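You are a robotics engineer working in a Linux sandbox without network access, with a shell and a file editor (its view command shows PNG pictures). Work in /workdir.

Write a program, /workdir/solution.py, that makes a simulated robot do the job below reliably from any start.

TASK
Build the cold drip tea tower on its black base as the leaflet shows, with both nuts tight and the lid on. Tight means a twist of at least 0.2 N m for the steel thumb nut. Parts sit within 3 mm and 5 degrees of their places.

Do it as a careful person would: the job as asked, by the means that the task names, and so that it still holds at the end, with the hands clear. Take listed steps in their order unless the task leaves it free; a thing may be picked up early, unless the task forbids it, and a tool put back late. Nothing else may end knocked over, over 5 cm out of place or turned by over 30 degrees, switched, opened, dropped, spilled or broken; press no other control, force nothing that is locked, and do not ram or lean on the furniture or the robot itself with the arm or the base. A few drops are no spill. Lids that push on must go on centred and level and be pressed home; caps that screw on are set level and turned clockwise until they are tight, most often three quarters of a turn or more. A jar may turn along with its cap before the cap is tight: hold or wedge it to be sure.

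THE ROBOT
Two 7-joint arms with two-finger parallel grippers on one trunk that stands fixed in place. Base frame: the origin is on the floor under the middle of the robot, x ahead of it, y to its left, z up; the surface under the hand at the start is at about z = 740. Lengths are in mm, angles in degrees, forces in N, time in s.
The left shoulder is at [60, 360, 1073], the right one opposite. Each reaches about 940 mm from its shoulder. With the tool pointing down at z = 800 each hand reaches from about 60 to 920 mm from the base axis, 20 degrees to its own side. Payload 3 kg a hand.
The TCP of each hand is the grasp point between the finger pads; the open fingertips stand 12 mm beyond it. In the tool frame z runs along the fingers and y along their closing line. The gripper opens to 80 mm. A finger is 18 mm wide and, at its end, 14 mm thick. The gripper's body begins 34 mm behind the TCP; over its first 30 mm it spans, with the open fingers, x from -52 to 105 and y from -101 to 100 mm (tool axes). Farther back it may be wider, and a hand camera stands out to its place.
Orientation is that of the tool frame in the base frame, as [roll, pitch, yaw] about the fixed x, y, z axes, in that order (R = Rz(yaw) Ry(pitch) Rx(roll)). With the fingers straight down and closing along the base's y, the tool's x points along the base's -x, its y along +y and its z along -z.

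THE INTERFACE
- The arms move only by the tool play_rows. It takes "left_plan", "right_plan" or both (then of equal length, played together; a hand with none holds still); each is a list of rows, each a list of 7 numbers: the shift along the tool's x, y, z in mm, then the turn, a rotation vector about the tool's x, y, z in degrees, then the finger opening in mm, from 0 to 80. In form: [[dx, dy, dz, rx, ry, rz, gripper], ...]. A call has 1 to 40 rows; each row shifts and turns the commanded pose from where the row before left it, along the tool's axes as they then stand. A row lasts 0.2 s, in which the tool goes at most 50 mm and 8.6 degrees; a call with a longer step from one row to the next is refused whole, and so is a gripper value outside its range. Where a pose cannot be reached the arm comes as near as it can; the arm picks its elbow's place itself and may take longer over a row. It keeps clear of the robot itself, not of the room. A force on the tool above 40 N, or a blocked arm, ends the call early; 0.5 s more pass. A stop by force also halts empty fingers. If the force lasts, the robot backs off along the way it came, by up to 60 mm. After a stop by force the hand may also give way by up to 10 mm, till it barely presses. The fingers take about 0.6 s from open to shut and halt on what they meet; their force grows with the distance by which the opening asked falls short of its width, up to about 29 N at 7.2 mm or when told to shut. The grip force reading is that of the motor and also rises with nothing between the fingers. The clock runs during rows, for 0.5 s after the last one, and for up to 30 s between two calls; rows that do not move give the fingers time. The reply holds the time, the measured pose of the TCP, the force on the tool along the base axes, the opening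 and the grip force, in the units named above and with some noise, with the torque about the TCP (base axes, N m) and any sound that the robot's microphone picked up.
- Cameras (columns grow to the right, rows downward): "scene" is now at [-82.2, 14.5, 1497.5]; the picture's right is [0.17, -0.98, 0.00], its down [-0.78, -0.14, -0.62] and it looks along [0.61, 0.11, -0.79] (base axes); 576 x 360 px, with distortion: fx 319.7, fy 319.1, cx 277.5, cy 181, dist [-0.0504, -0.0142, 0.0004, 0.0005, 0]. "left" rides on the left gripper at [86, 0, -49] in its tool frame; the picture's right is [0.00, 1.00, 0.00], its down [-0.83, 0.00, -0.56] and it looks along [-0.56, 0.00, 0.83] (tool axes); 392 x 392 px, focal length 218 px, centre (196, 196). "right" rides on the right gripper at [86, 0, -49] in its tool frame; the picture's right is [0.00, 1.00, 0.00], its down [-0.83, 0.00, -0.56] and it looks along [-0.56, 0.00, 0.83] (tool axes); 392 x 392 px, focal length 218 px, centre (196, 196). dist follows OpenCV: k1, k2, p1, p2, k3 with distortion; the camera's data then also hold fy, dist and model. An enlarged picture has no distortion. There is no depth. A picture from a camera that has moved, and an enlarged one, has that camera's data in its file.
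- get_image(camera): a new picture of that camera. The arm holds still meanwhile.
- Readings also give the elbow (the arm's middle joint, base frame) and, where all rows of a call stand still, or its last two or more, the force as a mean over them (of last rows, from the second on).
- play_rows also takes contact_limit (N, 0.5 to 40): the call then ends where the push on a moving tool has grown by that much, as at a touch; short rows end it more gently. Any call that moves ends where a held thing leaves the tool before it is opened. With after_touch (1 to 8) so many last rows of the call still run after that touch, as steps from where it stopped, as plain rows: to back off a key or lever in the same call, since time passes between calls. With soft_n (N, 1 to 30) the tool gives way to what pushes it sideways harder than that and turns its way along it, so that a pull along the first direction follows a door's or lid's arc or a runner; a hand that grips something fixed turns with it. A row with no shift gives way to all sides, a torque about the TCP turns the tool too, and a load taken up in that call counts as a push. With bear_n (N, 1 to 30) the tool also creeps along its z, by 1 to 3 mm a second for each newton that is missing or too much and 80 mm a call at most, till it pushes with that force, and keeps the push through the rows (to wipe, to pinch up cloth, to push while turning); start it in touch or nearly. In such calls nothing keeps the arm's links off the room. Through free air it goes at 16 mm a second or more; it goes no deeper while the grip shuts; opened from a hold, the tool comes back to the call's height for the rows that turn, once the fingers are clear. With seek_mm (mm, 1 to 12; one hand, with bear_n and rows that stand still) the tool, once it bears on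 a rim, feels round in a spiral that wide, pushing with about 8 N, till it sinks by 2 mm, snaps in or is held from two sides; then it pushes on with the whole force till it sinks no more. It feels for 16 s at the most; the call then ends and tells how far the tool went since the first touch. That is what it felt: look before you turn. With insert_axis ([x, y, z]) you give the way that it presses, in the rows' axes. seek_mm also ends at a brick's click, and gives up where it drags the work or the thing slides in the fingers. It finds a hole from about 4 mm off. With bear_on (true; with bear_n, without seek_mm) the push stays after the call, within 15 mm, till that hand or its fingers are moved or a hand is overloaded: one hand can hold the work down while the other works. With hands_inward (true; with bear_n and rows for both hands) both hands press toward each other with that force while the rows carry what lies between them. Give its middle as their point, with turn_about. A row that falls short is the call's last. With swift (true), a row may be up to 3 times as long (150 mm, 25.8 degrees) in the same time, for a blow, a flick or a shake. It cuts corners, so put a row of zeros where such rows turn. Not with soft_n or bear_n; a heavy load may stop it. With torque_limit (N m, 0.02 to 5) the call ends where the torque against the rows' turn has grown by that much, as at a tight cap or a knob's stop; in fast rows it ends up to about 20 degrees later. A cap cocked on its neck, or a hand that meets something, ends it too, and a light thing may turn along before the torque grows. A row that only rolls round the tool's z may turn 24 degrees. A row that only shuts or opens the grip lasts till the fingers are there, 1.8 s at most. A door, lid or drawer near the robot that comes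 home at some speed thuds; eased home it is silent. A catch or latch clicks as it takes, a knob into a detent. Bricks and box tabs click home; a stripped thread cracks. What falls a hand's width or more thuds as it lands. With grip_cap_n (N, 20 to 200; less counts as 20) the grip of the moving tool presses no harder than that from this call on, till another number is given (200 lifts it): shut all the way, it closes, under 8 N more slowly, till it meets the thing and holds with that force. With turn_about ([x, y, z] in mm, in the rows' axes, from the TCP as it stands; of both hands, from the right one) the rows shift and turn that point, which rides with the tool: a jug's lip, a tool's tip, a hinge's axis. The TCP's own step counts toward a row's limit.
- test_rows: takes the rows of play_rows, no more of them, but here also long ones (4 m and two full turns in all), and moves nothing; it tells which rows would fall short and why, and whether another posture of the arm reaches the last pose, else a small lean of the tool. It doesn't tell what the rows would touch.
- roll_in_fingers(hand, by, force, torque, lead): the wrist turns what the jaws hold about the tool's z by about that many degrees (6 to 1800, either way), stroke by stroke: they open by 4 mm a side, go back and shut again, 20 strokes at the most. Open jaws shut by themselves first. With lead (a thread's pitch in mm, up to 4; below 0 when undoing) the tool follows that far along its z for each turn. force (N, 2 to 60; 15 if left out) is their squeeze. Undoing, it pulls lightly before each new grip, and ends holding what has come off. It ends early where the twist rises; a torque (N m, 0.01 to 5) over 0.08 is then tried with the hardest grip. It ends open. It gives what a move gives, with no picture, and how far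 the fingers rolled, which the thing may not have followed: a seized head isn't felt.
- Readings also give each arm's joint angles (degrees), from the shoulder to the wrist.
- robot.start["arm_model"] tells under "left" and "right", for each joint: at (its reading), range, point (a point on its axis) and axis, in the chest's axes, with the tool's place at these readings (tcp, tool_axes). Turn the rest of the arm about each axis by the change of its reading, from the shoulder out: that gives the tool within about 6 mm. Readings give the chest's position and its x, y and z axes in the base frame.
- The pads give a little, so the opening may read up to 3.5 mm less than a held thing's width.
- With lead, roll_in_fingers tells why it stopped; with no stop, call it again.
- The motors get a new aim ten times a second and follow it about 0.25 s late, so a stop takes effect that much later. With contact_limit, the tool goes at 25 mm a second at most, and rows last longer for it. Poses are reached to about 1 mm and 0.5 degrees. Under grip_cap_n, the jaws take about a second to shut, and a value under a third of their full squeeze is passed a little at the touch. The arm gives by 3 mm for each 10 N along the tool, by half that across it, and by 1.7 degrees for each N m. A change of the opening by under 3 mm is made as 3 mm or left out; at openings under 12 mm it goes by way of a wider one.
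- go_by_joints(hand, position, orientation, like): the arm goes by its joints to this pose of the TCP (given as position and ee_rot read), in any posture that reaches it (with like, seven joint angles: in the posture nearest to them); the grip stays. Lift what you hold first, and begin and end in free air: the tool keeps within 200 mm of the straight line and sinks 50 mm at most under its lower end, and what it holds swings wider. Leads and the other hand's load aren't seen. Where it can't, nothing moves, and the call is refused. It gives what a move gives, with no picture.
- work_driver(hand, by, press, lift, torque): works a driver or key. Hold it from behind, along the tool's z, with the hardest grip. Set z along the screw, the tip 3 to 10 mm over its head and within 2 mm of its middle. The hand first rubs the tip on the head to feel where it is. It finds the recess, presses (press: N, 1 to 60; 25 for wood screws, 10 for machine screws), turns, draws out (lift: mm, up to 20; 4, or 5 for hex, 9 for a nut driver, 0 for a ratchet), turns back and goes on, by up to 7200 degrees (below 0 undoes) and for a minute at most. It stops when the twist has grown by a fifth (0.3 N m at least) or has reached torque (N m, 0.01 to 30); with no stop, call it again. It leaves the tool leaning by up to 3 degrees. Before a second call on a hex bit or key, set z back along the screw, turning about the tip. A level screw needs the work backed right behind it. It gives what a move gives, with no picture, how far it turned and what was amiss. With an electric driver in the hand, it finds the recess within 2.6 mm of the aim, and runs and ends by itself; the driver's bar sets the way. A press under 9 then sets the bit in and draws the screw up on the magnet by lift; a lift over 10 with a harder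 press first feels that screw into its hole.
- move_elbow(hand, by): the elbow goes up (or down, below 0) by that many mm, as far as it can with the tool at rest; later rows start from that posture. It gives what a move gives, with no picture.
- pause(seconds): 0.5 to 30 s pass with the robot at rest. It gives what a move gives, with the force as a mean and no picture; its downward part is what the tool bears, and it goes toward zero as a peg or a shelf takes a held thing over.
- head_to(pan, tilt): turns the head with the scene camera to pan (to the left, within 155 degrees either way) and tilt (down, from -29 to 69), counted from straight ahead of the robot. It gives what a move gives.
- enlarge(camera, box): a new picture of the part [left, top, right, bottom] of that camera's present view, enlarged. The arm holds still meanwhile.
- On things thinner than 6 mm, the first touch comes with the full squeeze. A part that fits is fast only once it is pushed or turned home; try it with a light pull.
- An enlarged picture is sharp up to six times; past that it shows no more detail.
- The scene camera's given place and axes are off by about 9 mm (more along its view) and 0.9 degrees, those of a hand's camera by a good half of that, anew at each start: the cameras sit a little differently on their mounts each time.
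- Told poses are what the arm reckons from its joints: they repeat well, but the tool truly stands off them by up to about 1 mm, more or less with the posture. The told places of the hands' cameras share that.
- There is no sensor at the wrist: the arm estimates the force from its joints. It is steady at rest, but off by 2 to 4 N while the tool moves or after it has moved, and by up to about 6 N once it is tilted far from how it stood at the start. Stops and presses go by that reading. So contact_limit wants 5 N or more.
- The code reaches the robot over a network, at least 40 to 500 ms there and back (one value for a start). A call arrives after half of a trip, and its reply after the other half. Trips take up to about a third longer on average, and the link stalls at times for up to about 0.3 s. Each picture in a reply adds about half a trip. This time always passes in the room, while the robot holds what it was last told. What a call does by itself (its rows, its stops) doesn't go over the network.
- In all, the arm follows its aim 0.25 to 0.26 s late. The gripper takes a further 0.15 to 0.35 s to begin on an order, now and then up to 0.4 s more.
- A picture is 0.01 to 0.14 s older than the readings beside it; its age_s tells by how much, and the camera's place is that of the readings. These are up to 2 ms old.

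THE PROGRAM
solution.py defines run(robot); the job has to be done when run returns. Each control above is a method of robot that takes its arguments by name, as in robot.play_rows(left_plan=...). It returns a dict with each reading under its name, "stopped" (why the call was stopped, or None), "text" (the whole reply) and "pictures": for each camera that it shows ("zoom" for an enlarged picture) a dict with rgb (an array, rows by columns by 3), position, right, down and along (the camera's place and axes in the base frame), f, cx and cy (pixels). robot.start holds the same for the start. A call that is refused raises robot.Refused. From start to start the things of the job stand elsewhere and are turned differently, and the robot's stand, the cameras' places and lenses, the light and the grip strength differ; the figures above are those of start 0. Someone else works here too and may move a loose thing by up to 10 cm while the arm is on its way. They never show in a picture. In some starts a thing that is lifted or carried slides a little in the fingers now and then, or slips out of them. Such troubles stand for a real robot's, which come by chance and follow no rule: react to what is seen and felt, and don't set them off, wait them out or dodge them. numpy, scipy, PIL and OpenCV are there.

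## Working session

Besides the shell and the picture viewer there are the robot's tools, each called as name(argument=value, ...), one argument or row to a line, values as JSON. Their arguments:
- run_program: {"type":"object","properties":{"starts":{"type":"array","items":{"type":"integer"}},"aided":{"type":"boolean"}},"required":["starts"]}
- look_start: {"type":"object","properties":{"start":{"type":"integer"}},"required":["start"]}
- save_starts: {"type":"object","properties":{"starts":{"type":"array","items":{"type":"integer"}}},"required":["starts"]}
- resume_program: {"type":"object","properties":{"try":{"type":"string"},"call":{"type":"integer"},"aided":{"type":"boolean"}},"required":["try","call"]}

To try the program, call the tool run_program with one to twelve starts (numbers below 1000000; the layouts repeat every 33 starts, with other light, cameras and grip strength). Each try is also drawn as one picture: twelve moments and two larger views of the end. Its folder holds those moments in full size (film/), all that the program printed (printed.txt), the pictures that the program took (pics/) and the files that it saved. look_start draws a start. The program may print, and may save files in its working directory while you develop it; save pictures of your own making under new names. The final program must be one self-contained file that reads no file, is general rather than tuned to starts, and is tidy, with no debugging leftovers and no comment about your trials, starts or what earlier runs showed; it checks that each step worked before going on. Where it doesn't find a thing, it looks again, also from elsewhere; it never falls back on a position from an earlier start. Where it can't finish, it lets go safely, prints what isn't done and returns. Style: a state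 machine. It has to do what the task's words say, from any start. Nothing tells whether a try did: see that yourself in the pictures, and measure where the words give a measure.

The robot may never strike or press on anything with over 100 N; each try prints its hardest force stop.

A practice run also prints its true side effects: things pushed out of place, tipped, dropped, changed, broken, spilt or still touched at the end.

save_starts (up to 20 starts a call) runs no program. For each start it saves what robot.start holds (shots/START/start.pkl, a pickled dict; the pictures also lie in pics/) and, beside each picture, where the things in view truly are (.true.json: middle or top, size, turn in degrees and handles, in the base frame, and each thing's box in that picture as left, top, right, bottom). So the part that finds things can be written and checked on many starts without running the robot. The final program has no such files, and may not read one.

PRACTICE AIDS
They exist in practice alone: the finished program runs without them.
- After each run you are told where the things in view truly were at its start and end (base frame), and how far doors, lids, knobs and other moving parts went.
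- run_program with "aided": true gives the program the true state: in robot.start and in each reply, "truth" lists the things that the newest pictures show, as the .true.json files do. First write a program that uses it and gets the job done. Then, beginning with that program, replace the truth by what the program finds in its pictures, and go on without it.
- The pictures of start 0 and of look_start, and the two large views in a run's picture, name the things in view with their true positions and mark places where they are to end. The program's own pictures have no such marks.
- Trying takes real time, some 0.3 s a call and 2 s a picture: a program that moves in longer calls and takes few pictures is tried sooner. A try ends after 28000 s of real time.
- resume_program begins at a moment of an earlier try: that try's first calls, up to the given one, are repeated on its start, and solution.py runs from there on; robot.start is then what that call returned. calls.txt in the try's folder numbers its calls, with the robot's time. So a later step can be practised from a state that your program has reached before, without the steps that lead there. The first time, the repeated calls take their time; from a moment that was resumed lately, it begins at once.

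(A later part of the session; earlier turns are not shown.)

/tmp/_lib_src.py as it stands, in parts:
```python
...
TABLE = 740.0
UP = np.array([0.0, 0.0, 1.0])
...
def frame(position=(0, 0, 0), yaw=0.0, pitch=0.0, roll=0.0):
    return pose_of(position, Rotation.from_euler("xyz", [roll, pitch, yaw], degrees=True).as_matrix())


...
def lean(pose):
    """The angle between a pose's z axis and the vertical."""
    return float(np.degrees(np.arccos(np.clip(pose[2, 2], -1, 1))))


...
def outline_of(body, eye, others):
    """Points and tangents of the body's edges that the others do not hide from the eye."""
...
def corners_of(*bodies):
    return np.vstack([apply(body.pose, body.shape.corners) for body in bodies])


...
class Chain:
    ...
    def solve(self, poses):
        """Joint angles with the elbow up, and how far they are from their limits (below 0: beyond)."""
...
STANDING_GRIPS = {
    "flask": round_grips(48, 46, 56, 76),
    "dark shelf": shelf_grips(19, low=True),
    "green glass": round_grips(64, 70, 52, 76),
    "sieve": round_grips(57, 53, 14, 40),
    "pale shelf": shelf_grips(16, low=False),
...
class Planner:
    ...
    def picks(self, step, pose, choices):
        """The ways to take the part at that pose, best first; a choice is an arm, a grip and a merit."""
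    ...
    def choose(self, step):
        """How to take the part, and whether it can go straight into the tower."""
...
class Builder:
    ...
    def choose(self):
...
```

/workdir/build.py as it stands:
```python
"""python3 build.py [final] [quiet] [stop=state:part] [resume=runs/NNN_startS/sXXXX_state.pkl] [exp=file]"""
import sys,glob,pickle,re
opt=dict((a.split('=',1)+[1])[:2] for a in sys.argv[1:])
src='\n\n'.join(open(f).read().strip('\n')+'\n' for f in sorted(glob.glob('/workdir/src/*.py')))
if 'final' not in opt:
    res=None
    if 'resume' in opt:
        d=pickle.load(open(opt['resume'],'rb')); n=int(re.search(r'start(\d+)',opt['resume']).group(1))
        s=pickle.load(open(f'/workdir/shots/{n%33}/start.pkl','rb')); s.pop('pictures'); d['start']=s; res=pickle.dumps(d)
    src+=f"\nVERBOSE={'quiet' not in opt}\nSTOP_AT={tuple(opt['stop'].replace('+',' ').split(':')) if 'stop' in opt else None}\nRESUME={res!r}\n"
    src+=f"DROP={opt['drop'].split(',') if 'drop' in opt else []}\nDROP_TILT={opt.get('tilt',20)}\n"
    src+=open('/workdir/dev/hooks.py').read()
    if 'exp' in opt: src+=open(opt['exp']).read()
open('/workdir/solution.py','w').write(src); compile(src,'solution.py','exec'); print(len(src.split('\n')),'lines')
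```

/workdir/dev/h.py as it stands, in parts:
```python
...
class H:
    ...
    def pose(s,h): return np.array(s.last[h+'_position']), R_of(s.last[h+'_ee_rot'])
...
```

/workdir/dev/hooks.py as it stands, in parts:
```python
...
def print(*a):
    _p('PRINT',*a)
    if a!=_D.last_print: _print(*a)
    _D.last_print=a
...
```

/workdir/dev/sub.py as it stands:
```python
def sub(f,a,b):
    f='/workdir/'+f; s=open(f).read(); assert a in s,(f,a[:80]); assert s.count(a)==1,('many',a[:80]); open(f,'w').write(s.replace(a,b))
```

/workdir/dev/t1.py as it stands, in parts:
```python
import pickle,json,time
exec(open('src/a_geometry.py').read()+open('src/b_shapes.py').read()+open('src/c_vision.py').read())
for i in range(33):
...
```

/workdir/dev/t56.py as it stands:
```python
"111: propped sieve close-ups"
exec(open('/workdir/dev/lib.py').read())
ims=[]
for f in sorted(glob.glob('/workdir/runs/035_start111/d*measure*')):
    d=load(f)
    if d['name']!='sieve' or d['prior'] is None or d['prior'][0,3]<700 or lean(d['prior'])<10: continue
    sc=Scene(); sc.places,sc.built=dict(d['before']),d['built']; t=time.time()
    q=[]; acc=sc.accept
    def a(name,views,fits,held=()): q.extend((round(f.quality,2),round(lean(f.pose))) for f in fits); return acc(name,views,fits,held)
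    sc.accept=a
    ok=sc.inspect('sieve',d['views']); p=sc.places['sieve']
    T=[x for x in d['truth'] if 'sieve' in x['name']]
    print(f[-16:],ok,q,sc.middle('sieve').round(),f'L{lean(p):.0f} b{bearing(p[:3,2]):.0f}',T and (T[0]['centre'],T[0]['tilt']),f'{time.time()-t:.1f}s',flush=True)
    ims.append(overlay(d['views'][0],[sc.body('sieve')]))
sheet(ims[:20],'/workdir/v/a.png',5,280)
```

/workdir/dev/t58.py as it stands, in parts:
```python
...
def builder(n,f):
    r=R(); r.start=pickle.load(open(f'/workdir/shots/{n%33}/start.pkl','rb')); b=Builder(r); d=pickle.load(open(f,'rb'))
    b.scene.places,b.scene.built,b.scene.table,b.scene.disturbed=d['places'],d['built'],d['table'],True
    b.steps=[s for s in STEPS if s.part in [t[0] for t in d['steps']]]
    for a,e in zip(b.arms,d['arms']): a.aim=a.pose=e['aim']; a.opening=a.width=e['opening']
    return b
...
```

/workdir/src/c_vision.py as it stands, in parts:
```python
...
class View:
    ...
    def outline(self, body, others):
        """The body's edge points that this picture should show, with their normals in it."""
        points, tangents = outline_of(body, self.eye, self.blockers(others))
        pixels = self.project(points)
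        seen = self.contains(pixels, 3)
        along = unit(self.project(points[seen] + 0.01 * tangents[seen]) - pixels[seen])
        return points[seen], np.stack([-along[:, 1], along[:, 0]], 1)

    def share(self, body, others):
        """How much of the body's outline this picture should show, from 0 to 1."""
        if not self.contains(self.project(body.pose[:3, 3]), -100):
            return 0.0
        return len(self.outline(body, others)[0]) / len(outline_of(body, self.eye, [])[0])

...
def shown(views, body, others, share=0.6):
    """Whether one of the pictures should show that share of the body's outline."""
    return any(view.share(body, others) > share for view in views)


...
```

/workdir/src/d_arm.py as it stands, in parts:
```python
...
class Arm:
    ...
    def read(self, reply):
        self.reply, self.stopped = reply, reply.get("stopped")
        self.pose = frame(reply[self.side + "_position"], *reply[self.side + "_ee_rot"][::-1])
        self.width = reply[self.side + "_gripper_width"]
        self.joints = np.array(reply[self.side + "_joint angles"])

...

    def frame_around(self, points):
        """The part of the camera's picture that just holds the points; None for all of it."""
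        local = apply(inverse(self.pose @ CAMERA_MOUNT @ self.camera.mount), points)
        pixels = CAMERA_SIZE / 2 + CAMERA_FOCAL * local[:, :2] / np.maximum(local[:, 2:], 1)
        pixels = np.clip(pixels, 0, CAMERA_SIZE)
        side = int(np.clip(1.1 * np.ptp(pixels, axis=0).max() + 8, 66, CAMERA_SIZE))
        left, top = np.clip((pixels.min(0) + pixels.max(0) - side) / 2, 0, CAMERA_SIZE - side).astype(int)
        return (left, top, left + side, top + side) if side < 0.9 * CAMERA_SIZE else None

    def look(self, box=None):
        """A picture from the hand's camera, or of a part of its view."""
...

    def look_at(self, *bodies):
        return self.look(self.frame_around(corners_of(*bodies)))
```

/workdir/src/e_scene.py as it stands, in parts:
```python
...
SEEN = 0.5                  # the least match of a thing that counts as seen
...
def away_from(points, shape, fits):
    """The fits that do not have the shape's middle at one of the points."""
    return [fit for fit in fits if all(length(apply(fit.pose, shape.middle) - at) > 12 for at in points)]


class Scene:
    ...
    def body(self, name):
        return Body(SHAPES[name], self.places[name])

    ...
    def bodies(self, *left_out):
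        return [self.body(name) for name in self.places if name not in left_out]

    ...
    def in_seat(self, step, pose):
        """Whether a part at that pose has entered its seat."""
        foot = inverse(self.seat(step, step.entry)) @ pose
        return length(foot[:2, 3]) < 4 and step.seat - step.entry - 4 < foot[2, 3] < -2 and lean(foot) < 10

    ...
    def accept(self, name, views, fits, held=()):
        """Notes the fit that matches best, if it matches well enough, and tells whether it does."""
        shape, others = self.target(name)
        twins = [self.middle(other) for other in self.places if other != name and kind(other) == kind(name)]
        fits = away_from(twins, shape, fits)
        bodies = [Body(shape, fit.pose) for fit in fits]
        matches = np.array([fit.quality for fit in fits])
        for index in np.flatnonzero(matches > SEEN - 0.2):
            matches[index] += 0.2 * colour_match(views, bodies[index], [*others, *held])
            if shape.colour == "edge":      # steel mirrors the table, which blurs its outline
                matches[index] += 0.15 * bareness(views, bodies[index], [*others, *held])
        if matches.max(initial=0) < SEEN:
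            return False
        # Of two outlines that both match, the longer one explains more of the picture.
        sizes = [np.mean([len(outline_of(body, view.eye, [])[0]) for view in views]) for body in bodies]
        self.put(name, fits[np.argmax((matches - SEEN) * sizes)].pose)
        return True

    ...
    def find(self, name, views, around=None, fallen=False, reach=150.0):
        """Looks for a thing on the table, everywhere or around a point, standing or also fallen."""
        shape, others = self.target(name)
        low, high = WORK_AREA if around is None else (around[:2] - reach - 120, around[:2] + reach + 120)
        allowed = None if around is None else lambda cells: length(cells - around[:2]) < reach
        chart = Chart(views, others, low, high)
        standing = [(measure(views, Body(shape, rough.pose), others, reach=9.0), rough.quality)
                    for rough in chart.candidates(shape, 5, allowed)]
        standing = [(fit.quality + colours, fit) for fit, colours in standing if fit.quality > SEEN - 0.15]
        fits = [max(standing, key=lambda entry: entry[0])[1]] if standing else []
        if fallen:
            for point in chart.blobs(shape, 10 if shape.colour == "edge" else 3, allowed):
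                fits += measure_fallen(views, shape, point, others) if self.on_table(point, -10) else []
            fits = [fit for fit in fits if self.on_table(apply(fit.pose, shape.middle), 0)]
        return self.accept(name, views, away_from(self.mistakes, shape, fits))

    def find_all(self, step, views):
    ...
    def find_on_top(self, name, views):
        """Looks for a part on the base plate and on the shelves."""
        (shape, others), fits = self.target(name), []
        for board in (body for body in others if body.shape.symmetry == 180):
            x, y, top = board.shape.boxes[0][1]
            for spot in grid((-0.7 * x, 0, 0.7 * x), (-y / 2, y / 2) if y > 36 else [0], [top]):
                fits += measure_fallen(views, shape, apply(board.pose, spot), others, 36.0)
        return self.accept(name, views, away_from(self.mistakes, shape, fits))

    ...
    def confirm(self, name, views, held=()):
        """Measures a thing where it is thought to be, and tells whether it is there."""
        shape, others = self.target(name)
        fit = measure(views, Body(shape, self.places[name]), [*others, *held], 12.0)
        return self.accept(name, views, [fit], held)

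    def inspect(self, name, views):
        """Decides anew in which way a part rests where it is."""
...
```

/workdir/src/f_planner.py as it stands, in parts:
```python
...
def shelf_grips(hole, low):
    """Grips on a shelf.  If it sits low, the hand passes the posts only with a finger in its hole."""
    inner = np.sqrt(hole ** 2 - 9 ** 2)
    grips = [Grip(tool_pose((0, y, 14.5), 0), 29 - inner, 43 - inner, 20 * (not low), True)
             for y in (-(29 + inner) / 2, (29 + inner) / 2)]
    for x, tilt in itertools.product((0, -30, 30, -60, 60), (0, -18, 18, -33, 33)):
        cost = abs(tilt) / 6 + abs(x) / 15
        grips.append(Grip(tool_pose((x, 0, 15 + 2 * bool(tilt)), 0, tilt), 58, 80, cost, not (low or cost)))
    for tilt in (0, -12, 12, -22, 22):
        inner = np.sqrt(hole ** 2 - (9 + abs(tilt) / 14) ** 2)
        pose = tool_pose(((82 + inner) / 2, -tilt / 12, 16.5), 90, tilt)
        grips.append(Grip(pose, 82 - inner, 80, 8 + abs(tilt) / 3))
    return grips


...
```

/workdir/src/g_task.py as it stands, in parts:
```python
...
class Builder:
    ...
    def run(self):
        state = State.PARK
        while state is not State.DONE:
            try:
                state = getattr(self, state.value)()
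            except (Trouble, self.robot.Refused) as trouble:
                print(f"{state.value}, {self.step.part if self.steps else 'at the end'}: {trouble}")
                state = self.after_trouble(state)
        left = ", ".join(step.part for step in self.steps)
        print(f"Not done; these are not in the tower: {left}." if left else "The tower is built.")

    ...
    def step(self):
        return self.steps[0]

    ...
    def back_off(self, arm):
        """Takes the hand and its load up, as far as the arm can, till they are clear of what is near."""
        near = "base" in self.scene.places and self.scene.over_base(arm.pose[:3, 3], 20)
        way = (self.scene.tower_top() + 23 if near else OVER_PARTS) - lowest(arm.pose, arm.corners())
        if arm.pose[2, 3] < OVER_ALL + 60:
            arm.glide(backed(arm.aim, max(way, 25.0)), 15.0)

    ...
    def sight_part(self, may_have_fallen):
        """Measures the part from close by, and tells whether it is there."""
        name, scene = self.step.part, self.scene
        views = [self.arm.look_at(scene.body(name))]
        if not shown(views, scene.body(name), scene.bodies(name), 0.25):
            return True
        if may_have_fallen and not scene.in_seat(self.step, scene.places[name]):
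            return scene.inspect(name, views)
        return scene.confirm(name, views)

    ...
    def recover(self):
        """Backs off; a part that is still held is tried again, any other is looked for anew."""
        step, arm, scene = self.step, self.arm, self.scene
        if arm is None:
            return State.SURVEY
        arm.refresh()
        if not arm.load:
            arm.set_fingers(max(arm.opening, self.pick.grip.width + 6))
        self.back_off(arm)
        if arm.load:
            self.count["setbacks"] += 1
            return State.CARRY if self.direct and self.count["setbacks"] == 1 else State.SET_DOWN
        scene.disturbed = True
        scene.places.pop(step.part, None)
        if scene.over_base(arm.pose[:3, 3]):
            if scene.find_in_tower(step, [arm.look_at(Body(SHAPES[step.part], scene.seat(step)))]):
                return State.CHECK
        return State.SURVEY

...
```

```bash
cd /workdir; export OMP_NUM_THREADS=1; cp -r src /tmp/src_before; python3 - <<'E'
exec(open('/workdir/dev/sub.py').read())
sub('src/c_vision.py',"return len(self.outline(body, others)[0]) / len(outline_of(body, self.eye, [])[0])","return len(self.outline(body, others)[0]) / max(len(outline_of(body, self.eye, [])[0]), 1)")
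sub('src/e_scene.py',"sizes = [np.mean([len(outline_of(body, view.eye, [])[0]) for view in views]) for body in bodies]","sizes = [sum(len(view.outline(body, others)[0]) for view in views) for body in bodies]")
sub('src/e_scene.py','''        """Looks for a part on the base plate and on the shelves."""''','''        """Looks for a part on the base plate and the shelves; their own edges match half of any outline."""''')
sub('src/e_scene.py','''36.0)
        return self.accept(name, views, away_from(self.mistakes, shape, fits))''','''36.0)
        fits = [fit for fit in fits if fit.quality > SEEN + 0.1]
        return self.accept(name, views, away_from(self.mistakes, shape, fits))''')
sub('src/f_planner.py',"for tilt in (0, -12, 12, -22, 22):","for tilt in (0, -12, 12, -22, 22, -32, 32, -42, 42):")
sub('src/d_arm.py','''    def frame_around(self, points):
        """The part of the camera's picture that just holds the points; None for all of it."""''','''    def frame_around(self, points, room=1.1):
        """The part of the camera's picture that holds the points; None for all of it."""''')
sub('src/d_arm.py',"side = int(np.clip(1.1 * np.ptp","side = int(np.clip(room * np.ptp")
sub('src/d_arm.py','''    def look_at(self, *bodies):
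        return self.look(self.frame_around(corners_of(*bodies)))''','''    def look_at(self, *bodies, room=1.1):
        return self.look(self.frame_around(corners_of(*bodies), room))''')
sub('src/g_task.py','''        name, scene = self.step.part, self.scene
        views = [self.arm.look_at(scene.body(name))]
        if not shown(views, scene.body(name), scene.bodies(name), 0.25):
            return True
        if may_have_fallen and not scene.in_seat(self.step, scene.places[name]):
            return scene.inspect(name, views)
        return scene.confirm(name, views)''','''        name, scene = self.step.part, self.scene
        in_doubt = may_have_fallen and not scene.in_seat(self.step, scene.places[name])
        views = [self.arm.look_at(scene.body(name), room=1.6 if in_doubt else 1.1)]
        if not shown(views, scene.body(name), scene.bodies(name), 0.25):
            return True
        return scene.inspect(name, views) if in_doubt else scene.confirm(name, views)''')
sub('src/g_task.py','''        self.back_off(arm)
        if arm.load:
            self.count["setbacks"]''','''        for each in self.arms:
            self.back_off(each)
        if arm.load:
            self.count["setbacks"]''')
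sub('src/g_task.py',"except (Trouble, self.robot.Refused) as trouble:","except (Trouble, self.robot.Refused, ArithmeticError, np.linalg.LinAlgError) as trouble:")
E
(timeout 560 python3 dev/t53.py > /tmp/t53.txt 2>&1 &) ; timeout 500 python3 dev/t54.py; timeout 300 python3 dev/t56.py | cut -c1-220; cat /tmp/t53.txt
```

```text
oYYYYYYYYYYYYYYYYY 6.5s
YYYYYYYYYYYYYYYYYY 6.4s
oYYYYYYYYYYYYYYYYY 6.6s
[8.5, 0.5, 1.2, 1.2, 0.2, 0.8, 6.3, 1.5, 0.4, 0.7, 0.6, 0.6, 5.5, 1.2, 0.3, 1.1, 0.4, 1.4]
d062_measure.pkl True [(np.float64(0.38), 106), (np.float64(0.32), 0), (np.float64(0.29), 106), (np.float64(0.36), 106), (np.float64(0.86), 121)] [776. 103. 760.] L121 b-53 ([776.0, 103.0, 760.0], 121) 8.8s
d063_measure.pkl True [(np.float64(0.42), 106), (np.float64(0.27), 0), (np.float64(0.39), 106), (np.float64(0.41), 106), (np.float64(0.8), 122)] [777. 103. 758.] L122 b-53 ([776.0, 103.0, 760.0], 121) 9.2s
d064_measure.pkl True [(np.float64(0.56), 106), (np.float64(0.38), 0), (np.float64(0.48), 106), (np.float64(0.58), 106), (np.float64(0.9), 121)] [776. 104. 761.] L121 b-53 ([776.0, 103.0, 760.0], 121) 8.6s
d070_measure.pkl True [(np.float64(0.4), 106), (np.float64(0.18), 0), (np.float64(0.27), 106), (np.float64(0.43), 106), (np.float64(0.82), 120)] [778. 108. 762.] L120 b-58 ([778.0, 108.0, 760.0], 121) 8.0s
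d072_measure.pkl False [(np.float64(0.36), 106), (np.float64(0.24), 0), (np.float64(0.35), 106), (np.float64(0.34), 106)] [781. 105. 767.] L106 b-57 ([778.0, 108.0, 760.0], 121) 7.8s
d074_measure.pkl True [(np.float64(0.34), 106), (np.float64(0.39), 106), (np.float64(0.89), 121)] [778. 108. 761.] L121 b-60 ([778.0, 108.0, 760.0], 121) 7.6s
d076_measure.pkl True [(np.float64(0.4), 106), (np.float64(0.26), 106), (np.float64(0.39), 106), (np.float64(0.83), 121)] [778. 106. 759.] L121 b-61 ([778.0, 108.0, 760.0], 121) 7.5s
d078_measure.pkl True [(np.float64(0.18), 106), (np.float64(0.3), 0), (np.float64(0.37), 106), (np.float64(0.44), 106), (np.float64(0.9), 123)] [779. 108. 761.] L123 b-58 ([778.0, 108.0, 760.0], 121) 7.4s
d091_measure.pkl True [(np.float64(0.45), 106), (np.float64(0.31), 0), (np.float64(0.26), 106), (np.float64(0.46), 106), (np.float64(0.91), 122)] [779. 107. 760.] L122 b-58 ([778.0, 108.0, 760.0], 121) 8.5s
d093_measure.pkl True [(np.float64(0.89), 106), (np.float64(0.42), 0), (np.float64(0.34), 106), (np.float64(0.8), 106), (np.float64(0.74), 126)] [780. 105. 766.] L106 b-60 ([778.0, 108.0, 760.0], 121) 7.5s
d094_measure.pkl True [(np.float64(0.65), 106), (np.float64(0.35), 0), (np.float64(0.42), 106), (np.float64(0.64), 106)] [781. 103. 765.] L106 b-56 ([777.0, 107.0, 760.0], 121) 7.4s
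d106_measure.pkl True [(np.float64(0.42), 106), (np.float64(0.29), 0), (np.float64(0.39), 106), (np.float64(0.37), 106), (np.float64(0.86), 121)] [776. 108. 760.] L121 b-55 ([776.0, 108.0, 760.0], 121) 7.8s
d108_measure.pkl True [(np.float64(0.46), 106), (np.float64(0.36), 0), (np.float64(0.33), 106), (np.float64(0.4), 106), (np.float64(0.84), 121)] [776. 108. 760.] L121 b-55 ([776.0, 108.0, 760.0], 121) 8.1s
d110_measure.pkl True [(np.float64(0.28), 106), (np.float64(0.3), 0), (np.float64(0.34), 106), (np.float64(0.9), 121)] [776. 108. 760.] L121 b-55 ([776.0, 108.0, 760.0], 121) 7.6s
d112_measure.pkl False [(np.float64(0.39), 106), (np.float64(0.48), 106)] [801. 127. 755.] L106 b-6 ([776.0, 108.0, 760.0], 121) 6.6s
d114_measure.pkl False [(np.float64(0.32), 106), (np.float64(0.36), 0)] [812. 136. 755.] L106 b6 ([776.0, 108.0, 760.0], 121) 6.7s
d116_measure.pkl True [(np.float64(0.24), 106), (np.float64(0.45), 106)] [786.  99. 755.] L106 b-52 ([776.0, 108.0, 760.0], 121) 7.5s
d117_measure.pkl True [(np.float64(0.43), 106), (np.float64(0.32), 0), (np.float64(0.37), 106), (np.float64(0.46), 106)] [782.  99. 755.] L106 b-56 ([776.0, 108.0, 760.0], 121) 8.3s
d118_measure.pkl True [(np.float64(0.38), 106), (np.float64(0.39), 0), (np.float64(0.48), 106), (np.float64(0.41), 106), (np.float64(0.86), 121)] [777. 107. 761.] L121 b-55 ([776.0, 108.0, 760.0], 121) 7.9s
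start33/d055 sieve 8 found [229. 165.] true [274. 133.] L106 b145 22s
start33/d061 sieve 8 found [229. 165.] true [274. 133.] L106 b146 11s
start34/d135 second nut 8 found [ 818. -125.] true [ 821. -119.] L47 b79 34s
start34/d141 second nut 8 found [ 818. -125.] true [ 821. -119.] L47 b75 32s
start37/d136 first nut 8 found [502.  33.] true [502.  33.] L180 b-162 50s
start40/d111 second nut 8 found [565. 225.] true [577. 242.] L47 b-125 21s
start40/d118 second nut 8 found [566. 233.] true [577. 242.] L47 b-161 54s
start51/d045 sieve 16 found [790. 129.] true [791. 128.] L106 b-57 17s
start51/d058 sieve 16 found [ 598. -103.] true [ 598. -103.] L106 b-131 15s
start51/d064 sieve 24 found [ 598. -103.] true [ 598. -103.] L106 b-131 21s
start51/d069 sieve 32 found [ 598. -103.] true [ 598. -103.] L106 b-131 26s
start51/d075 sieve 40 found [ 598. -103.] true [ 598. -103.] L106 b-131 29s
start70/d059 sieve 16 found [ 663. -110.] true [ 664. -111.] L106 b-84 32s
start70/d071 sieve 16 found [641.  17.] true [642.  18.] L106 b32 20s
```

```bash
cd /workdir; export OMP_NUM_THREADS=1; cat /tmp/t53.txt | tail -n +15; ls runs/036_start124/s04[89]*; sed -n '490,494p' runs/036_start124/calls.txt | cut -c1-150; cat > /tmp/t.py <<'E'
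__name__='x'
exec(open('/workdir/dev/t58.py').read())
b=builder(124,'/workdir/runs/036_start124/s0492_choose.pkl')
pick,direct=b.planner.choose(b.step); j,e=pick.arm.chain.solve(pick.pose[None]); print(pick.arm.side,pick.grip[1:],180-lean(pick.pose),pick.pose[:3,3],e,direct)
# reach map for the pale shelf
P=dict(b.scene.places)
for k in list(P):
    if k not in ('base','pale shelf',*b.scene.built): b.scene.places.pop(k)
arm=b.arms[1]
for rel in (0,30,45,60,75,90):
    out=''
    for r in range(850,960,10):
        d=np.array([np.cos(0.3),np.sin(0.3),0]); p=frame(arm.chain.shoulder*[1,1,0]+r*d+TABLE*UP,np.degrees(0.3)+rel)
        pk=b.planner.picks(b.step,p,[(arm,g,0.0) for g in STANDING_GRIPS['pale shelf']])
        out+=f' {r}:'+(f'{pk[0].grip.width:.0f}/{180-lean(pk[0].pose):.0f}' if pk else '-')
    print(rel,out)
E
python3 /tmp/t.py
```

```text
runs/036_start124/s0492_choose.pkl
runs/036_start124/s0492_recover.pkl
runs/036_start124/s0494_survey.pkl
490 819.7 s enlarge
491 819.9 s enlarge
492 820.1 s enlarge
493 833.6 s play_rows
494 834.5 s play_rows
right (np.float64(71.41699475574164), 80, 22.0, False, 0.0, False) 42.00011862734729 [849.77  29.47 758.24] [9.17] False
0  850:58/18 860:58/18 870:58/18 880:58/18 890:58/18 900:58/18 910:58/33 920:58/33 930:58/33 940:58/33 950:-
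30  850:58/18 860:58/18 870:58/18 880:58/18 890:58/18 900:- 910:- 920:- 930:- 940:- 950:-
45  850:58/18 860:58/18 870:58/18 880:58/33 890:58/33 900:- 910:- 920:- 930:- 940:- 950:-
60  850:69/12 860:70/22 870:70/22 880:- 890:- 900:- 910:- 920:- 930:- 940:- 950:-
75  850:70/22 860:70/22 870:70/22 880:- 890:- 900:- 910:- 920:- 930:- 940:- 950:-
90  850:70/22 860:71/32 870:71/32 880:71/42 890:71/42 900:- 910:- 920:- 930:- 940:- 950:-
```

```bash
cd /workdir; export OMP_NUM_THREADS=1; python3 - <<'E'
exec(open('/workdir/dev/sub.py').read())
sub('src/f_planner.py',"(0, -18, 18, -33, 33)):","(0, -18, 18, -33, 33, -44, 44)):")
E
python3 /tmp/t.py; python3 build.py resume=runs/036_start124/s0492_choose.pkl "stop=choose:first+nut"
```

```text
right (np.float64(71.41699475574164), 80, 22.0, False, 0.0, False) 42.00011862734729 [849.77  29.47 758.24] [9.17] False
0  850:58/18 860:58/18 870:58/18 880:58/18 890:58/18 900:58/18 910:58/33 920:58/33 930:58/33 940:58/44 950:-
30  850:58/18 860:58/18 870:58/18 880:58/18 890:58/18 900:- 910:- 920:- 930:- 940:- 950:-
45  850:58/18 860:58/18 870:58/18 880:58/33 890:58/33 900:58/44 910:- 920:- 930:- 940:- 950:-
60  850:69/12 860:70/22 870:70/22 880:- 890:- 900:- 910:- 920:- 930:- 940:- 950:-
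75  850:70/22 860:70/22 870:70/22 880:- 890:- 900:- 910:- 920:- 930:- 940:- 950:-
90  850:70/22 860:71/32 870:71/32 880:71/42 890:71/42 900:- 910:- 920:- 930:- 940:- 950:-
2477 lines
```

resume_program(
  try="036_start124",
  call=492,
  aided=true,
)

```text
start 124: the program ran to its end; ended at 1434 s after 356 calls; force stops 0; side effects: tt sieve on the floor; tt upper was dropped, not set down; picture: runs/037_start124/film.png
truly, at the start (base frame, mm): tea tower base middle [612.0, 127.0, 852.0], turned 4.0 degrees; amber tea flask middle [772.0, 167.0, 773.0], turned 37.0 degrees; green leaf glass middle [898.0, 244.0, 778.0], turned 0.0 degrees; blue water glass middle [401.0, 217.0, 786.0], turned -64.0 degrees; dark lower shelf middle [527.0, -87.0, 747.0], turned 6.0 degrees; pale upper shelf middle [857.0, -18.0, 747.0], turned 97.0 degrees; leaf sieve middle [367.0, 20.0, 769.0], turned 175.0 degrees; wooden tower lid middle [739.0, -35.0, 756.0], turned 157.0 degrees; steel thumb nut middle [593.0, 265.0, 748.0], turned 40.0 degrees; steel thumb nut middle [512.0, 239.0, 748.0], turned 146.0 degrees; tea tower leaflet middle [744.0, 443.0, 873.0], turned -8.0 degrees
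truly, at the end (base frame, mm): tea tower base middle [644.0, 96.0, 852.0], turned 11.0 degrees; amber tea flask middle [629.0, -81.0, 768.0], turned 7.0 degrees; green leaf glass middle [775.0, 21.0, 766.0], turned 66.0 degrees; blue water glass middle [401.0, 217.0, 786.0], turned -64.0 degrees; dark lower shelf middle [644.0, 96.0, 851.0], turned 11.0 degrees; pale upper shelf middle [809.0, 120.0, 747.0], turned 66.0 degrees; wooden tower lid middle [900.0, -71.0, 756.0], turned 174.0 degrees; steel thumb nut middle [593.0, 265.0, 748.0], turned 40.0 degrees; steel thumb nut middle [512.0, 239.0, 748.0], turned 146.0 degrees
lift, pale shelf: the part has left the fingers
align, pale shelf: the part has left the fingers
grasp, pale shelf: the fingers did not shut on the part
survey, pale shelf: the left arm was stopped on its way (None)
choose, pale shelf: neither hand can get at the part
survey, pale shelf: the pale shelf is not seen
Not done; these are not in the tower: pale shelf, first nut, second nut, blue glass, lid.
calls 356 pics 118 t 1434 cpu 220
```

```bash
cd /workdir; grep -v "go_by_joints\|rows\|calibrate\|route" runs/037_start124/log.txt | cut -c1-230 | head -120
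```

```text
[   0.0 c0] STATE choose pale shelf cpu 1 pics 0
[   0.0 c0]   choose pale shelf right RELAY w 71 tilt 42 gap 13 ease 9 [849.77  29.47 758.24] part lean 0
[   0.0 c0] STATE approach pale shelf cpu 2 pics 0
[ 835.2 c11]   accept inspect pale shelf True q [0.97 0.97] col 0.97 [854.91 -15.86 739.33] yaw 95.29 lean 0.01 moved [-6.67 -0.43 -1.48] | truth-est [ 0.09 -0.15  0.67] yaw 95.0 tilt 0
[ 835.2 c12] STATE grasp pale shelf cpu 3 pics 2
[ 840.3 c14]   lower free 
[ 840.3 c15]   accept inspect pale shelf True q [0.95 0.95] col 0.83 [855.12 -15.91 739.81] yaw 95.33 lean 0.01 moved [ 0.21 -0.06  0.49] | truth-est [-0.12 -0.09  0.19] yaw 95.0 tilt 0
[ 840.3 c15]   steer err [-0.36  0.16  1.45] [-0.03  0.21  0.03]
[ 844.1 c16]   lower free 
[ 844.1 c17]   accept confirm pale shelf True q [0.95] col 0.66 [854.97 -15.75 739.83] yaw 95.29 lean 0.01 moved [-0.15  0.16  0.01] | truth-est [ 0.03 -0.25  0.17] yaw 95.0 tilt 0
[ 844.1 c17]   steer err [-0.58  0.32  0.46] [-0.02  0.11 -0.01]
[ 846.9 c19] STATE lift pale shelf cpu 3 pics 4
[ 849.1 c20] STATE set_down pale shelf cpu 3 pics 4
[ 849.1 c21]   held pale shelf q 0.56 foot [-11.    46.36  15.55] moved [-1.8   0.07  0.99] turn [ 0.15 -1.31  0.26] | truth-est [ 1.24 -2.22  1.47] yaw 95.0 tilt 0
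[ 862.0 c26]   held pale shelf q 0.53 foot [-11.66  46.32  16.71] moved [-0.65 -0.04  1.16] turn [ 0.1 -0.2  0. ] | truth-est [ 2.59 -0.46 -0.3 ] yaw 180.0 tilt 2
[ 871.1 c29]   lower TOUCH 
[ 875.9 c32] STATE choose pale shelf cpu 6 pics 6
[ 875.9 c32]   choose pale shelf right direct w 58 tilt 0 gap 38 ease 49 [525. -70. 755.] part lean 0
[ 875.9 c32] STATE approach pale shelf cpu 6 pics 6
[ 884.5 c37]   accept inspect pale shelf True q [1. 1.] col 0.94 [527.24 -69.99 739.48] yaw -0.07 lean 0.01 moved [ 2.24  0.01 -0.52] | truth-est [ 0.76 -0.01  0.52] yaw 180.0 tilt 0
[ 884.5 c38] STATE grasp pale shelf cpu 7 pics 8
[ 889.4 c40]   lower free 
[ 889.4 c41]   accept inspect pale shelf True q [0.89 0.89] col 0.85 [527.28 -69.74 739.83] yaw -0.04 lean 0.02 moved [0.04 0.26 0.34] | truth-est [ 0.71 -0.26  0.17] yaw 180.0 tilt 0
[ 889.4 c41]   steer err [-0.31  0.16  0.83] [-0.   -0.08 -0.24]
[ 893.3 c42]   lower free 
[ 893.3 c43]   accept confirm pale shelf True q [0.98] col 0.79 [527.59 -69.78 739.74] yaw -0.04 lean 0.04 moved [ 0.3  -0.05 -0.09] | truth-est [ 0.41 -0.22  0.26] yaw 180.0 tilt 0
[ 893.3 c43]   steer err [ 0.4  -0.08 -1.56] [-0.   -0.06 -0.24]
[ 896.1 c45] STATE lift pale shelf cpu 7 pics 10
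[ 897.5 c46] PRINT lift, pale shelf: the part has left the fingers
[ 897.5 c46] STATE recover pale shelf cpu 7 pics 10
[ 900.8 c49] STATE survey pale shelf cpu 7 pics 10
[ 944.3 c86]   accept confirm base True q [0.61] col 0.47 [613.13 127.1  740.  ] yaw 3.83 lean 0.00 moved [-0.18 -0.31  0.  ] | truth-est [-1.13 -0.1   0.  ] yaw 4.0 tilt 0
[ 944.3 c86]   accept find pale shelf True q [0.73 0.72 0.72 0.72] col 0.80 [529.36 -68.66 739.85] yaw 1.55 lean 0.02 moved  | truth-est [-1.36 -0.34  0.15] yaw -178.0 tilt 0
[ 944.3 c86]   leaflet [745.67 445.04 739.94] yaw -8.04 lean 0.01 | truth-est [-1.65 -2.04  0.56] yaw -8.0 tilt 0
[ 944.3 c86] STATE choose pale shelf cpu 25 pics 26
[ 944.3 c86]   choose pale shelf right direct w 58 tilt 0 gap 37 ease 50 [529.36 -68.66 754.85] part lean 0
[ 944.3 c86] STATE approach pale shelf cpu 25 pics 26
[ 977.8 c97]   accept inspect pale shelf True q [0.89 0.89] col 0.94 [527.25 -68.69 739.4 ] yaw 1.64 lean 0.02 moved [-2.11 -0.03 -0.45] | truth-est [ 0.75 -0.31  0.6 ] yaw -178.0 tilt 0
[ 977.8 c98] STATE grasp pale shelf cpu 25 pics 28
[ 983.0 c100]   lower free 
[ 983.0 c101]   accept inspect pale shelf True q [0.89 0.89] col 0.85 [527.43 -69.17 739.59] yaw 1.67 lean 0.03 moved [ 0.18 -0.47  0.19] | truth-est [0.57 0.17 0.41] yaw -178.0 tilt 0
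[ 983.0 c101]   steer err [-0.17 -0.37  0.89] [-0.1   0.02  0.07]
[ 986.9 c102]   lower free 
[ 986.9 c103]   accept confirm pale shelf True q [0.97] col 0.78 [527.19 -68.86 740.06] yaw 1.65 lean 0.05 moved [-0.23  0.31  0.47] | truth-est [ 0.8  -0.14 -0.06] yaw -178.0 tilt 0
[ 986.9 c103]   steer err [-0.49  0.04  0.16] [-0.1   0.05  0.05]
[ 989.5 c105] STATE lift pale shelf cpu 26 pics 30
[ 991.5 c106] STATE carry pale shelf cpu 26 pics 30
[ 998.0 c109]   held pale shelf q 0.92 foot [-0.23  0.25 15.21] moved [0.28 0.25 0.38] turn [ 0.05 -0.11 -0.08] | truth-est [-0.25 -0.8  -0.06] yaw 4.0 tilt 0
[ 998.0 c109]   accept confirm base True q [0.59] col 0.48 [612.87 128.13 740.  ] yaw 2.00 lean 0.00 moved [-0.26  1.03  0.  ] | truth-est [-0.87 -1.13  0.  ] yaw 4.0 tilt 0
[ 998.0 c109] STATE align pale shelf cpu 26 pics 31
[1002.1 c111]   lower free foot 230.9 (entry 224.0 seat 196.0) off [-0.05 -0.5 ] lean 0.2 yaw 0.1
[1002.1 c112]   held pale shelf q 0.94 foot [-0.24  0.22 15.24] moved [-0.01 -0.03  0.03] turn [0.11 0.02 0.02] | truth-est [ 0.17 -0.39  0.01] yaw 2.0 tilt 0
[1004.4 c114]   steer err [-0.08 -0.36  0.45] [ 0.27 -0.2  -0.07]
[1004.4 c114] STATE insert pale shelf cpu 26 pics 32
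[1007.9 c115]   lower TOUCH foot 220.3 (entry 224.0 seat 196.0) off [0.01 0.36] lean 0.6 yaw 0.1
[1013.5 c116]   FEEL_IN foot 215.9 (entry 224.0 seat 196.0) off [-0.53  0.  ] lean 2.5 yaw 0.6 stopped in row 2 (right hand): it sank and bears again, or is held from two sides; the commanded pose is now the measured one
[1015.2 c117] STATE align pale shelf cpu 26 pics 32
[1015.2 c118]   held pale shelf q 0.94 foot [ 0.47  0.21 15.07] moved [ 0.71 -0.01 -0.17] turn [-0.26  4.3   0.11] | truth-est [-0.79 -0.53 -0.12] yaw 2.0 tilt 7
[1017.5 c120] PRINT align, pale shelf: the part has left the fingers
[1017.5 c120] STATE recover pale shelf cpu 27 pics 33
[1020.9 c124]   accept find_in_tower pale shelf True q [0.55] col 0.82 [608.52 129.27 945.81] yaw 5.40 lean 1.45 moved  | truth-est [-2.36  2.67 10.19] yaw 4.0 tilt 11
[1020.9 c124]   in tower pale shelf off place [-4.35  1.14  9.81] lean 1.5
[1020.9 c124] STATE check pale shelf cpu 27 pics 34
[1020.9 c125]   accept confirm base True q [0.57] col 0.25 [609.25 133.39 740.  ] yaw 4.34 lean 0.00 moved [-3.63  5.25  0.  ] | truth-est [ -2.25 -12.39   0.  ] yaw 14.0 tilt 0
[1020.9 c126]   accept find_in_tower pale shelf True q [0.42] col 0.77 [605.77 136.74 936.02] yaw 4.22 lean 0.00 moved [-2.75  7.47 -9.79] | truth-est [ 0.23 -4.74 19.98] yaw 4.0 tilt 11
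[1020.9 c126]   in tower pale shelf off place [-3.48  3.36  0.02] lean 0.0
[1020.9 c126] STATE choose pale shelf cpu 27 pics 36
[1020.9 c126]   choose pale shelf left direct w 58 tilt 0 gap 29 ease 57 [605.77 136.74 951.02] part lean 0
[1020.9 c126] STATE approach pale shelf cpu 27 pics 36
[1038.3 c136]   accept inspect pale shelf True q [0.45 0.4 ] col 0.93 [607.43 136.33 936.04] yaw 2.54 lean 0.00 moved [ 1.66 -0.42  0.02] | truth-est [-1.43 -4.33 19.96] yaw 4.0 tilt 11
[1038.3 c137] STATE grasp pale shelf cpu 28 pics 38
[1043.8 c139]   lower free 
[1043.8 c140]   accept confirm pale shelf True q [0.51] col 0.66 [608.53 138.91 936.2 ] yaw 1.68 lean 0.00 moved [1.1  2.59 0.16] | truth-est [-2.53 -6.91 19.8 ] yaw 4.0 tilt 11
[1045.1 c141]   steer err [0.03 0.21 0.5 ] [-0.1   0.1  -0.12]
[1048.5 c142]   lower free 
[1048.5 c143]   accept confirm pale shelf True q [0.42] col 0.60 [612.33 144.01 936.43] yaw 0.08 lean 0.00 moved [3.79 5.09 0.23] | truth-est [ -6.33 -12.01  19.57] yaw 4.0 tilt 11
[1050.3 c144]   steer err [0.33 0.31 0.53] [ 0.2  -0.2  -0.22]
[1052.3 c146] PRINT grasp, pale shelf: the fingers did not shut on the part
[1052.3 c146] STATE recover pale shelf cpu 28 pics 40
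[1056.2 c150]   accept find_in_tower pale shelf False q [0.18] col 0.87 [607.93 131.36 935.98] yaw 6.09 lean 0.00 moved  | truth-est [-0.93  7.64 56.02] yaw -2.0 tilt 16
[1056.2 c150] STATE survey pale shelf cpu 28 pics 41
[1058.2 c151] PRINT survey, pale shelf: the left arm was stopped on its way (None)
[1058.2 c151] STATE recover pale shelf cpu 29 pics 41
[1059.8 c154]   accept find_in_tower pale shelf False q [0.1] col 0.92 [606.47 133.25 936.  ] yaw 11.08 lean 0.00 moved  | truth-est [  2.53   6.75 278.  ] yaw -4.0 tilt 18
[1059.8 c154] STATE survey pale shelf cpu 29 pics 42
[1061.0 c155] PRINT survey, pale shelf: the left arm was stopped on its way (None)
[1061.0 c155] STATE recover pale shelf cpu 29 pics 42
[1062.6 c158]   accept find_in_tower pale shelf False q [0.15] col 0.05 [605.61 132.94 936.01] yaw 10.49 lean 0.00 moved  | truth-est [  3.39   8.06 275.99] yaw -5.0 tilt 20
[1062.6 c158] STATE survey pale shelf cpu 29 pics 43
[1063.8 c159] PRINT survey, pale shelf: the left arm was stopped on its way (None)
[1063.8 c159] STATE recover pale shelf cpu 29 pics 43
[1065.5 c162]   accept find_in_tower pale shelf False q [0.25] col 0.97 [604.15 136.26 954.36] yaw 11.39 lean 2.33 moved  | truth-est [  4.77   5.46 256.65] yaw -5.0 tilt 22
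[1065.5 c162] STATE survey pale shelf cpu 29 pics 44
[1106.8 c202]   accept confirm base False q [0.16] col 0.23 [610.22 121.99 739.45] yaw 10.69 lean 0.00 moved [  0.98 -11.39  -0.55] | truth-est [ 33.78 -26.     0.55] yaw 11.0 tilt 0
[1106.8 c202]   accept find base True q [0.48] col 0.54 [644.35  96.38 740.  ] yaw 10.96 lean 0.00 moved [ 35.1 -37.    0. ] | truth-est [-0.35 -0.38  0.  ] yaw 11.0 tilt 0
[1106.8 c202]   accept confirm lid False q [0.13] col 0.00 [732.29 -28.17 740.13] yaw 0.00 lean 0.00 moved [-7.45  6.06 -0.22] | truth-est [167.71 -42.83  -0.38] yaw 174.0 tilt 0
[1106.8 c202]   accept find lid True q [0.38] col 0.92 [895.34 -71.92 740.14] yaw -0.00 lean 0.00 moved [155.6  -37.68  -0.21] | truth-est [ 4.66  0.92 -0.39] yaw 174.0 tilt 0
[1106.8 c202]   accept find pale shelf True q [0.71 0.71 0.63 0.3 ] col 0.57 [810.41 120.3  740.25] yaw 65.64 lean 0.01 moved  | truth-est [-1.41 -0.3  -0.25] yaw 66.0 tilt 0
[1106.8 c202]   leaflet [745.67 445.04 739.94] yaw -8.04 lean 0.01 | truth-est [-1.65 -2.04  0.56] yaw -8.0 tilt 0
[1106.8 c202] STATE choose pale shelf cpu 63 pics 60
[1106.8 c202] PRINT choose, pale shelf: neither hand can get at the part
[1106.8 c202] STATE recover pale shelf cpu 64 pics 60
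[1139.2 c205]   accept find_in_tower pale shelf False q [0.14] col 0.15 [640.69  96.12 935.97] yaw 12.37 lean 0.00 moved  | truth-est [ 168.31   23.88 -195.97] yaw 66.0 tilt 0
[1139.2 c205] STATE survey pale shelf cpu 64 pics 61
[1182.4 c245]   accept confirm base True q [0.5] col 0.54 [644.32  96.5  740.  ] yaw 11.11 lean 0.00 moved [-0.02  0.12 -0.  ] | truth-est [-0.32 -0.5   0.  ] yaw 11.0 tilt 0
[1182.4 c245]   accept confirm lid True q [0.65] col 0.94 [900.81 -70.72 740.01] yaw -0.00 lean 0.00 moved [ 5.46  1.2  -0.14] | truth-est [-0.81 -0.28 -0.26] yaw 174.0 tilt 0
[1182.4 c245]   accept find pale shelf True q [0.71 0.71 0.62 0.33] col 0.62 [810.16 120.48 740.56] yaw 65.60 lean 0.00 moved  | truth-est [-1.16 -0.48 -0.56] yaw 66.0 tilt 0
[1182.4 c245]   leaflet [745.67 445.04 739.94] yaw -8.04 lean 0.01 | truth-est [-1.65 -2.04  0.56] yaw -8.0 tilt 0
[1182.4 c245] STATE choose pale shelf cpu 81 pics 77
[1182.4 c245] PRINT choose, pale shelf: neither hand can get at the part
[1182.4 c245] STATE recover pale shelf cpu 82 pics 77
[1201.6 c248]   accept find_in_tower pale shelf False q [0.17] col 0.15 [646.32  97.47 935.99] yaw 12.58 lean 0.00 moved  | truth-est [ 162.68   22.53 -195.99] yaw 66.0 tilt 0
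[1201.6 c248] STATE survey pale shelf cpu 82 pics 78
[1243.6 c288]   accept confirm base True q [0.47] col 0.54 [644.24  96.35 740.  ] yaw 11.12 lean 0.00 moved [-0.08 -0.15  0.  ] | truth-est [-0.24 -0.35  0.  ] yaw 11.0 tilt 0
[1243.6 c288]   accept confirm lid True q [0.6] col 0.93 [900.73 -71.15 740.03] yaw -0.00 lean 0.00 moved [ 5.39  0.77 -0.11] | truth-est [-0.74  0.15 -0.28] yaw 174.0 tilt 0
[1243.6 c288]   accept find pale shelf False q [0.3] col 0.43 [797.11  91.39 740.96] yaw 65.68 lean 0.00 moved  | truth-est [11.89 28.61 -0.96] yaw 66.0 tilt 0
[1243.6 c288]   accept find_in_tower pale shelf False q [0.14] col 0.09 [641.72  95.04 935.69] yaw 12.95 lean 0.00 moved  | truth-est [ 167.28   24.96 -195.69] yaw 66.0 tilt 0
[1243.6 c288]   accept pale shelf no fits
[1243.6 c288]   leaflet [745.67 445.04 739.94] yaw -8.04 lean 0.01 | truth-est [-1.65 -2.04  0.56] yaw -8.0 tilt 0
[1289.6 c309]   accept confirm base True q [0.46] col 0.61 [644.26  96.56 740.  ] yaw 10.88 lean 0.00 moved [ 0.02  0.21 -0.  ] | truth-est [-0.26 -0.56  0.  ] yaw 11.0 tilt 0
```

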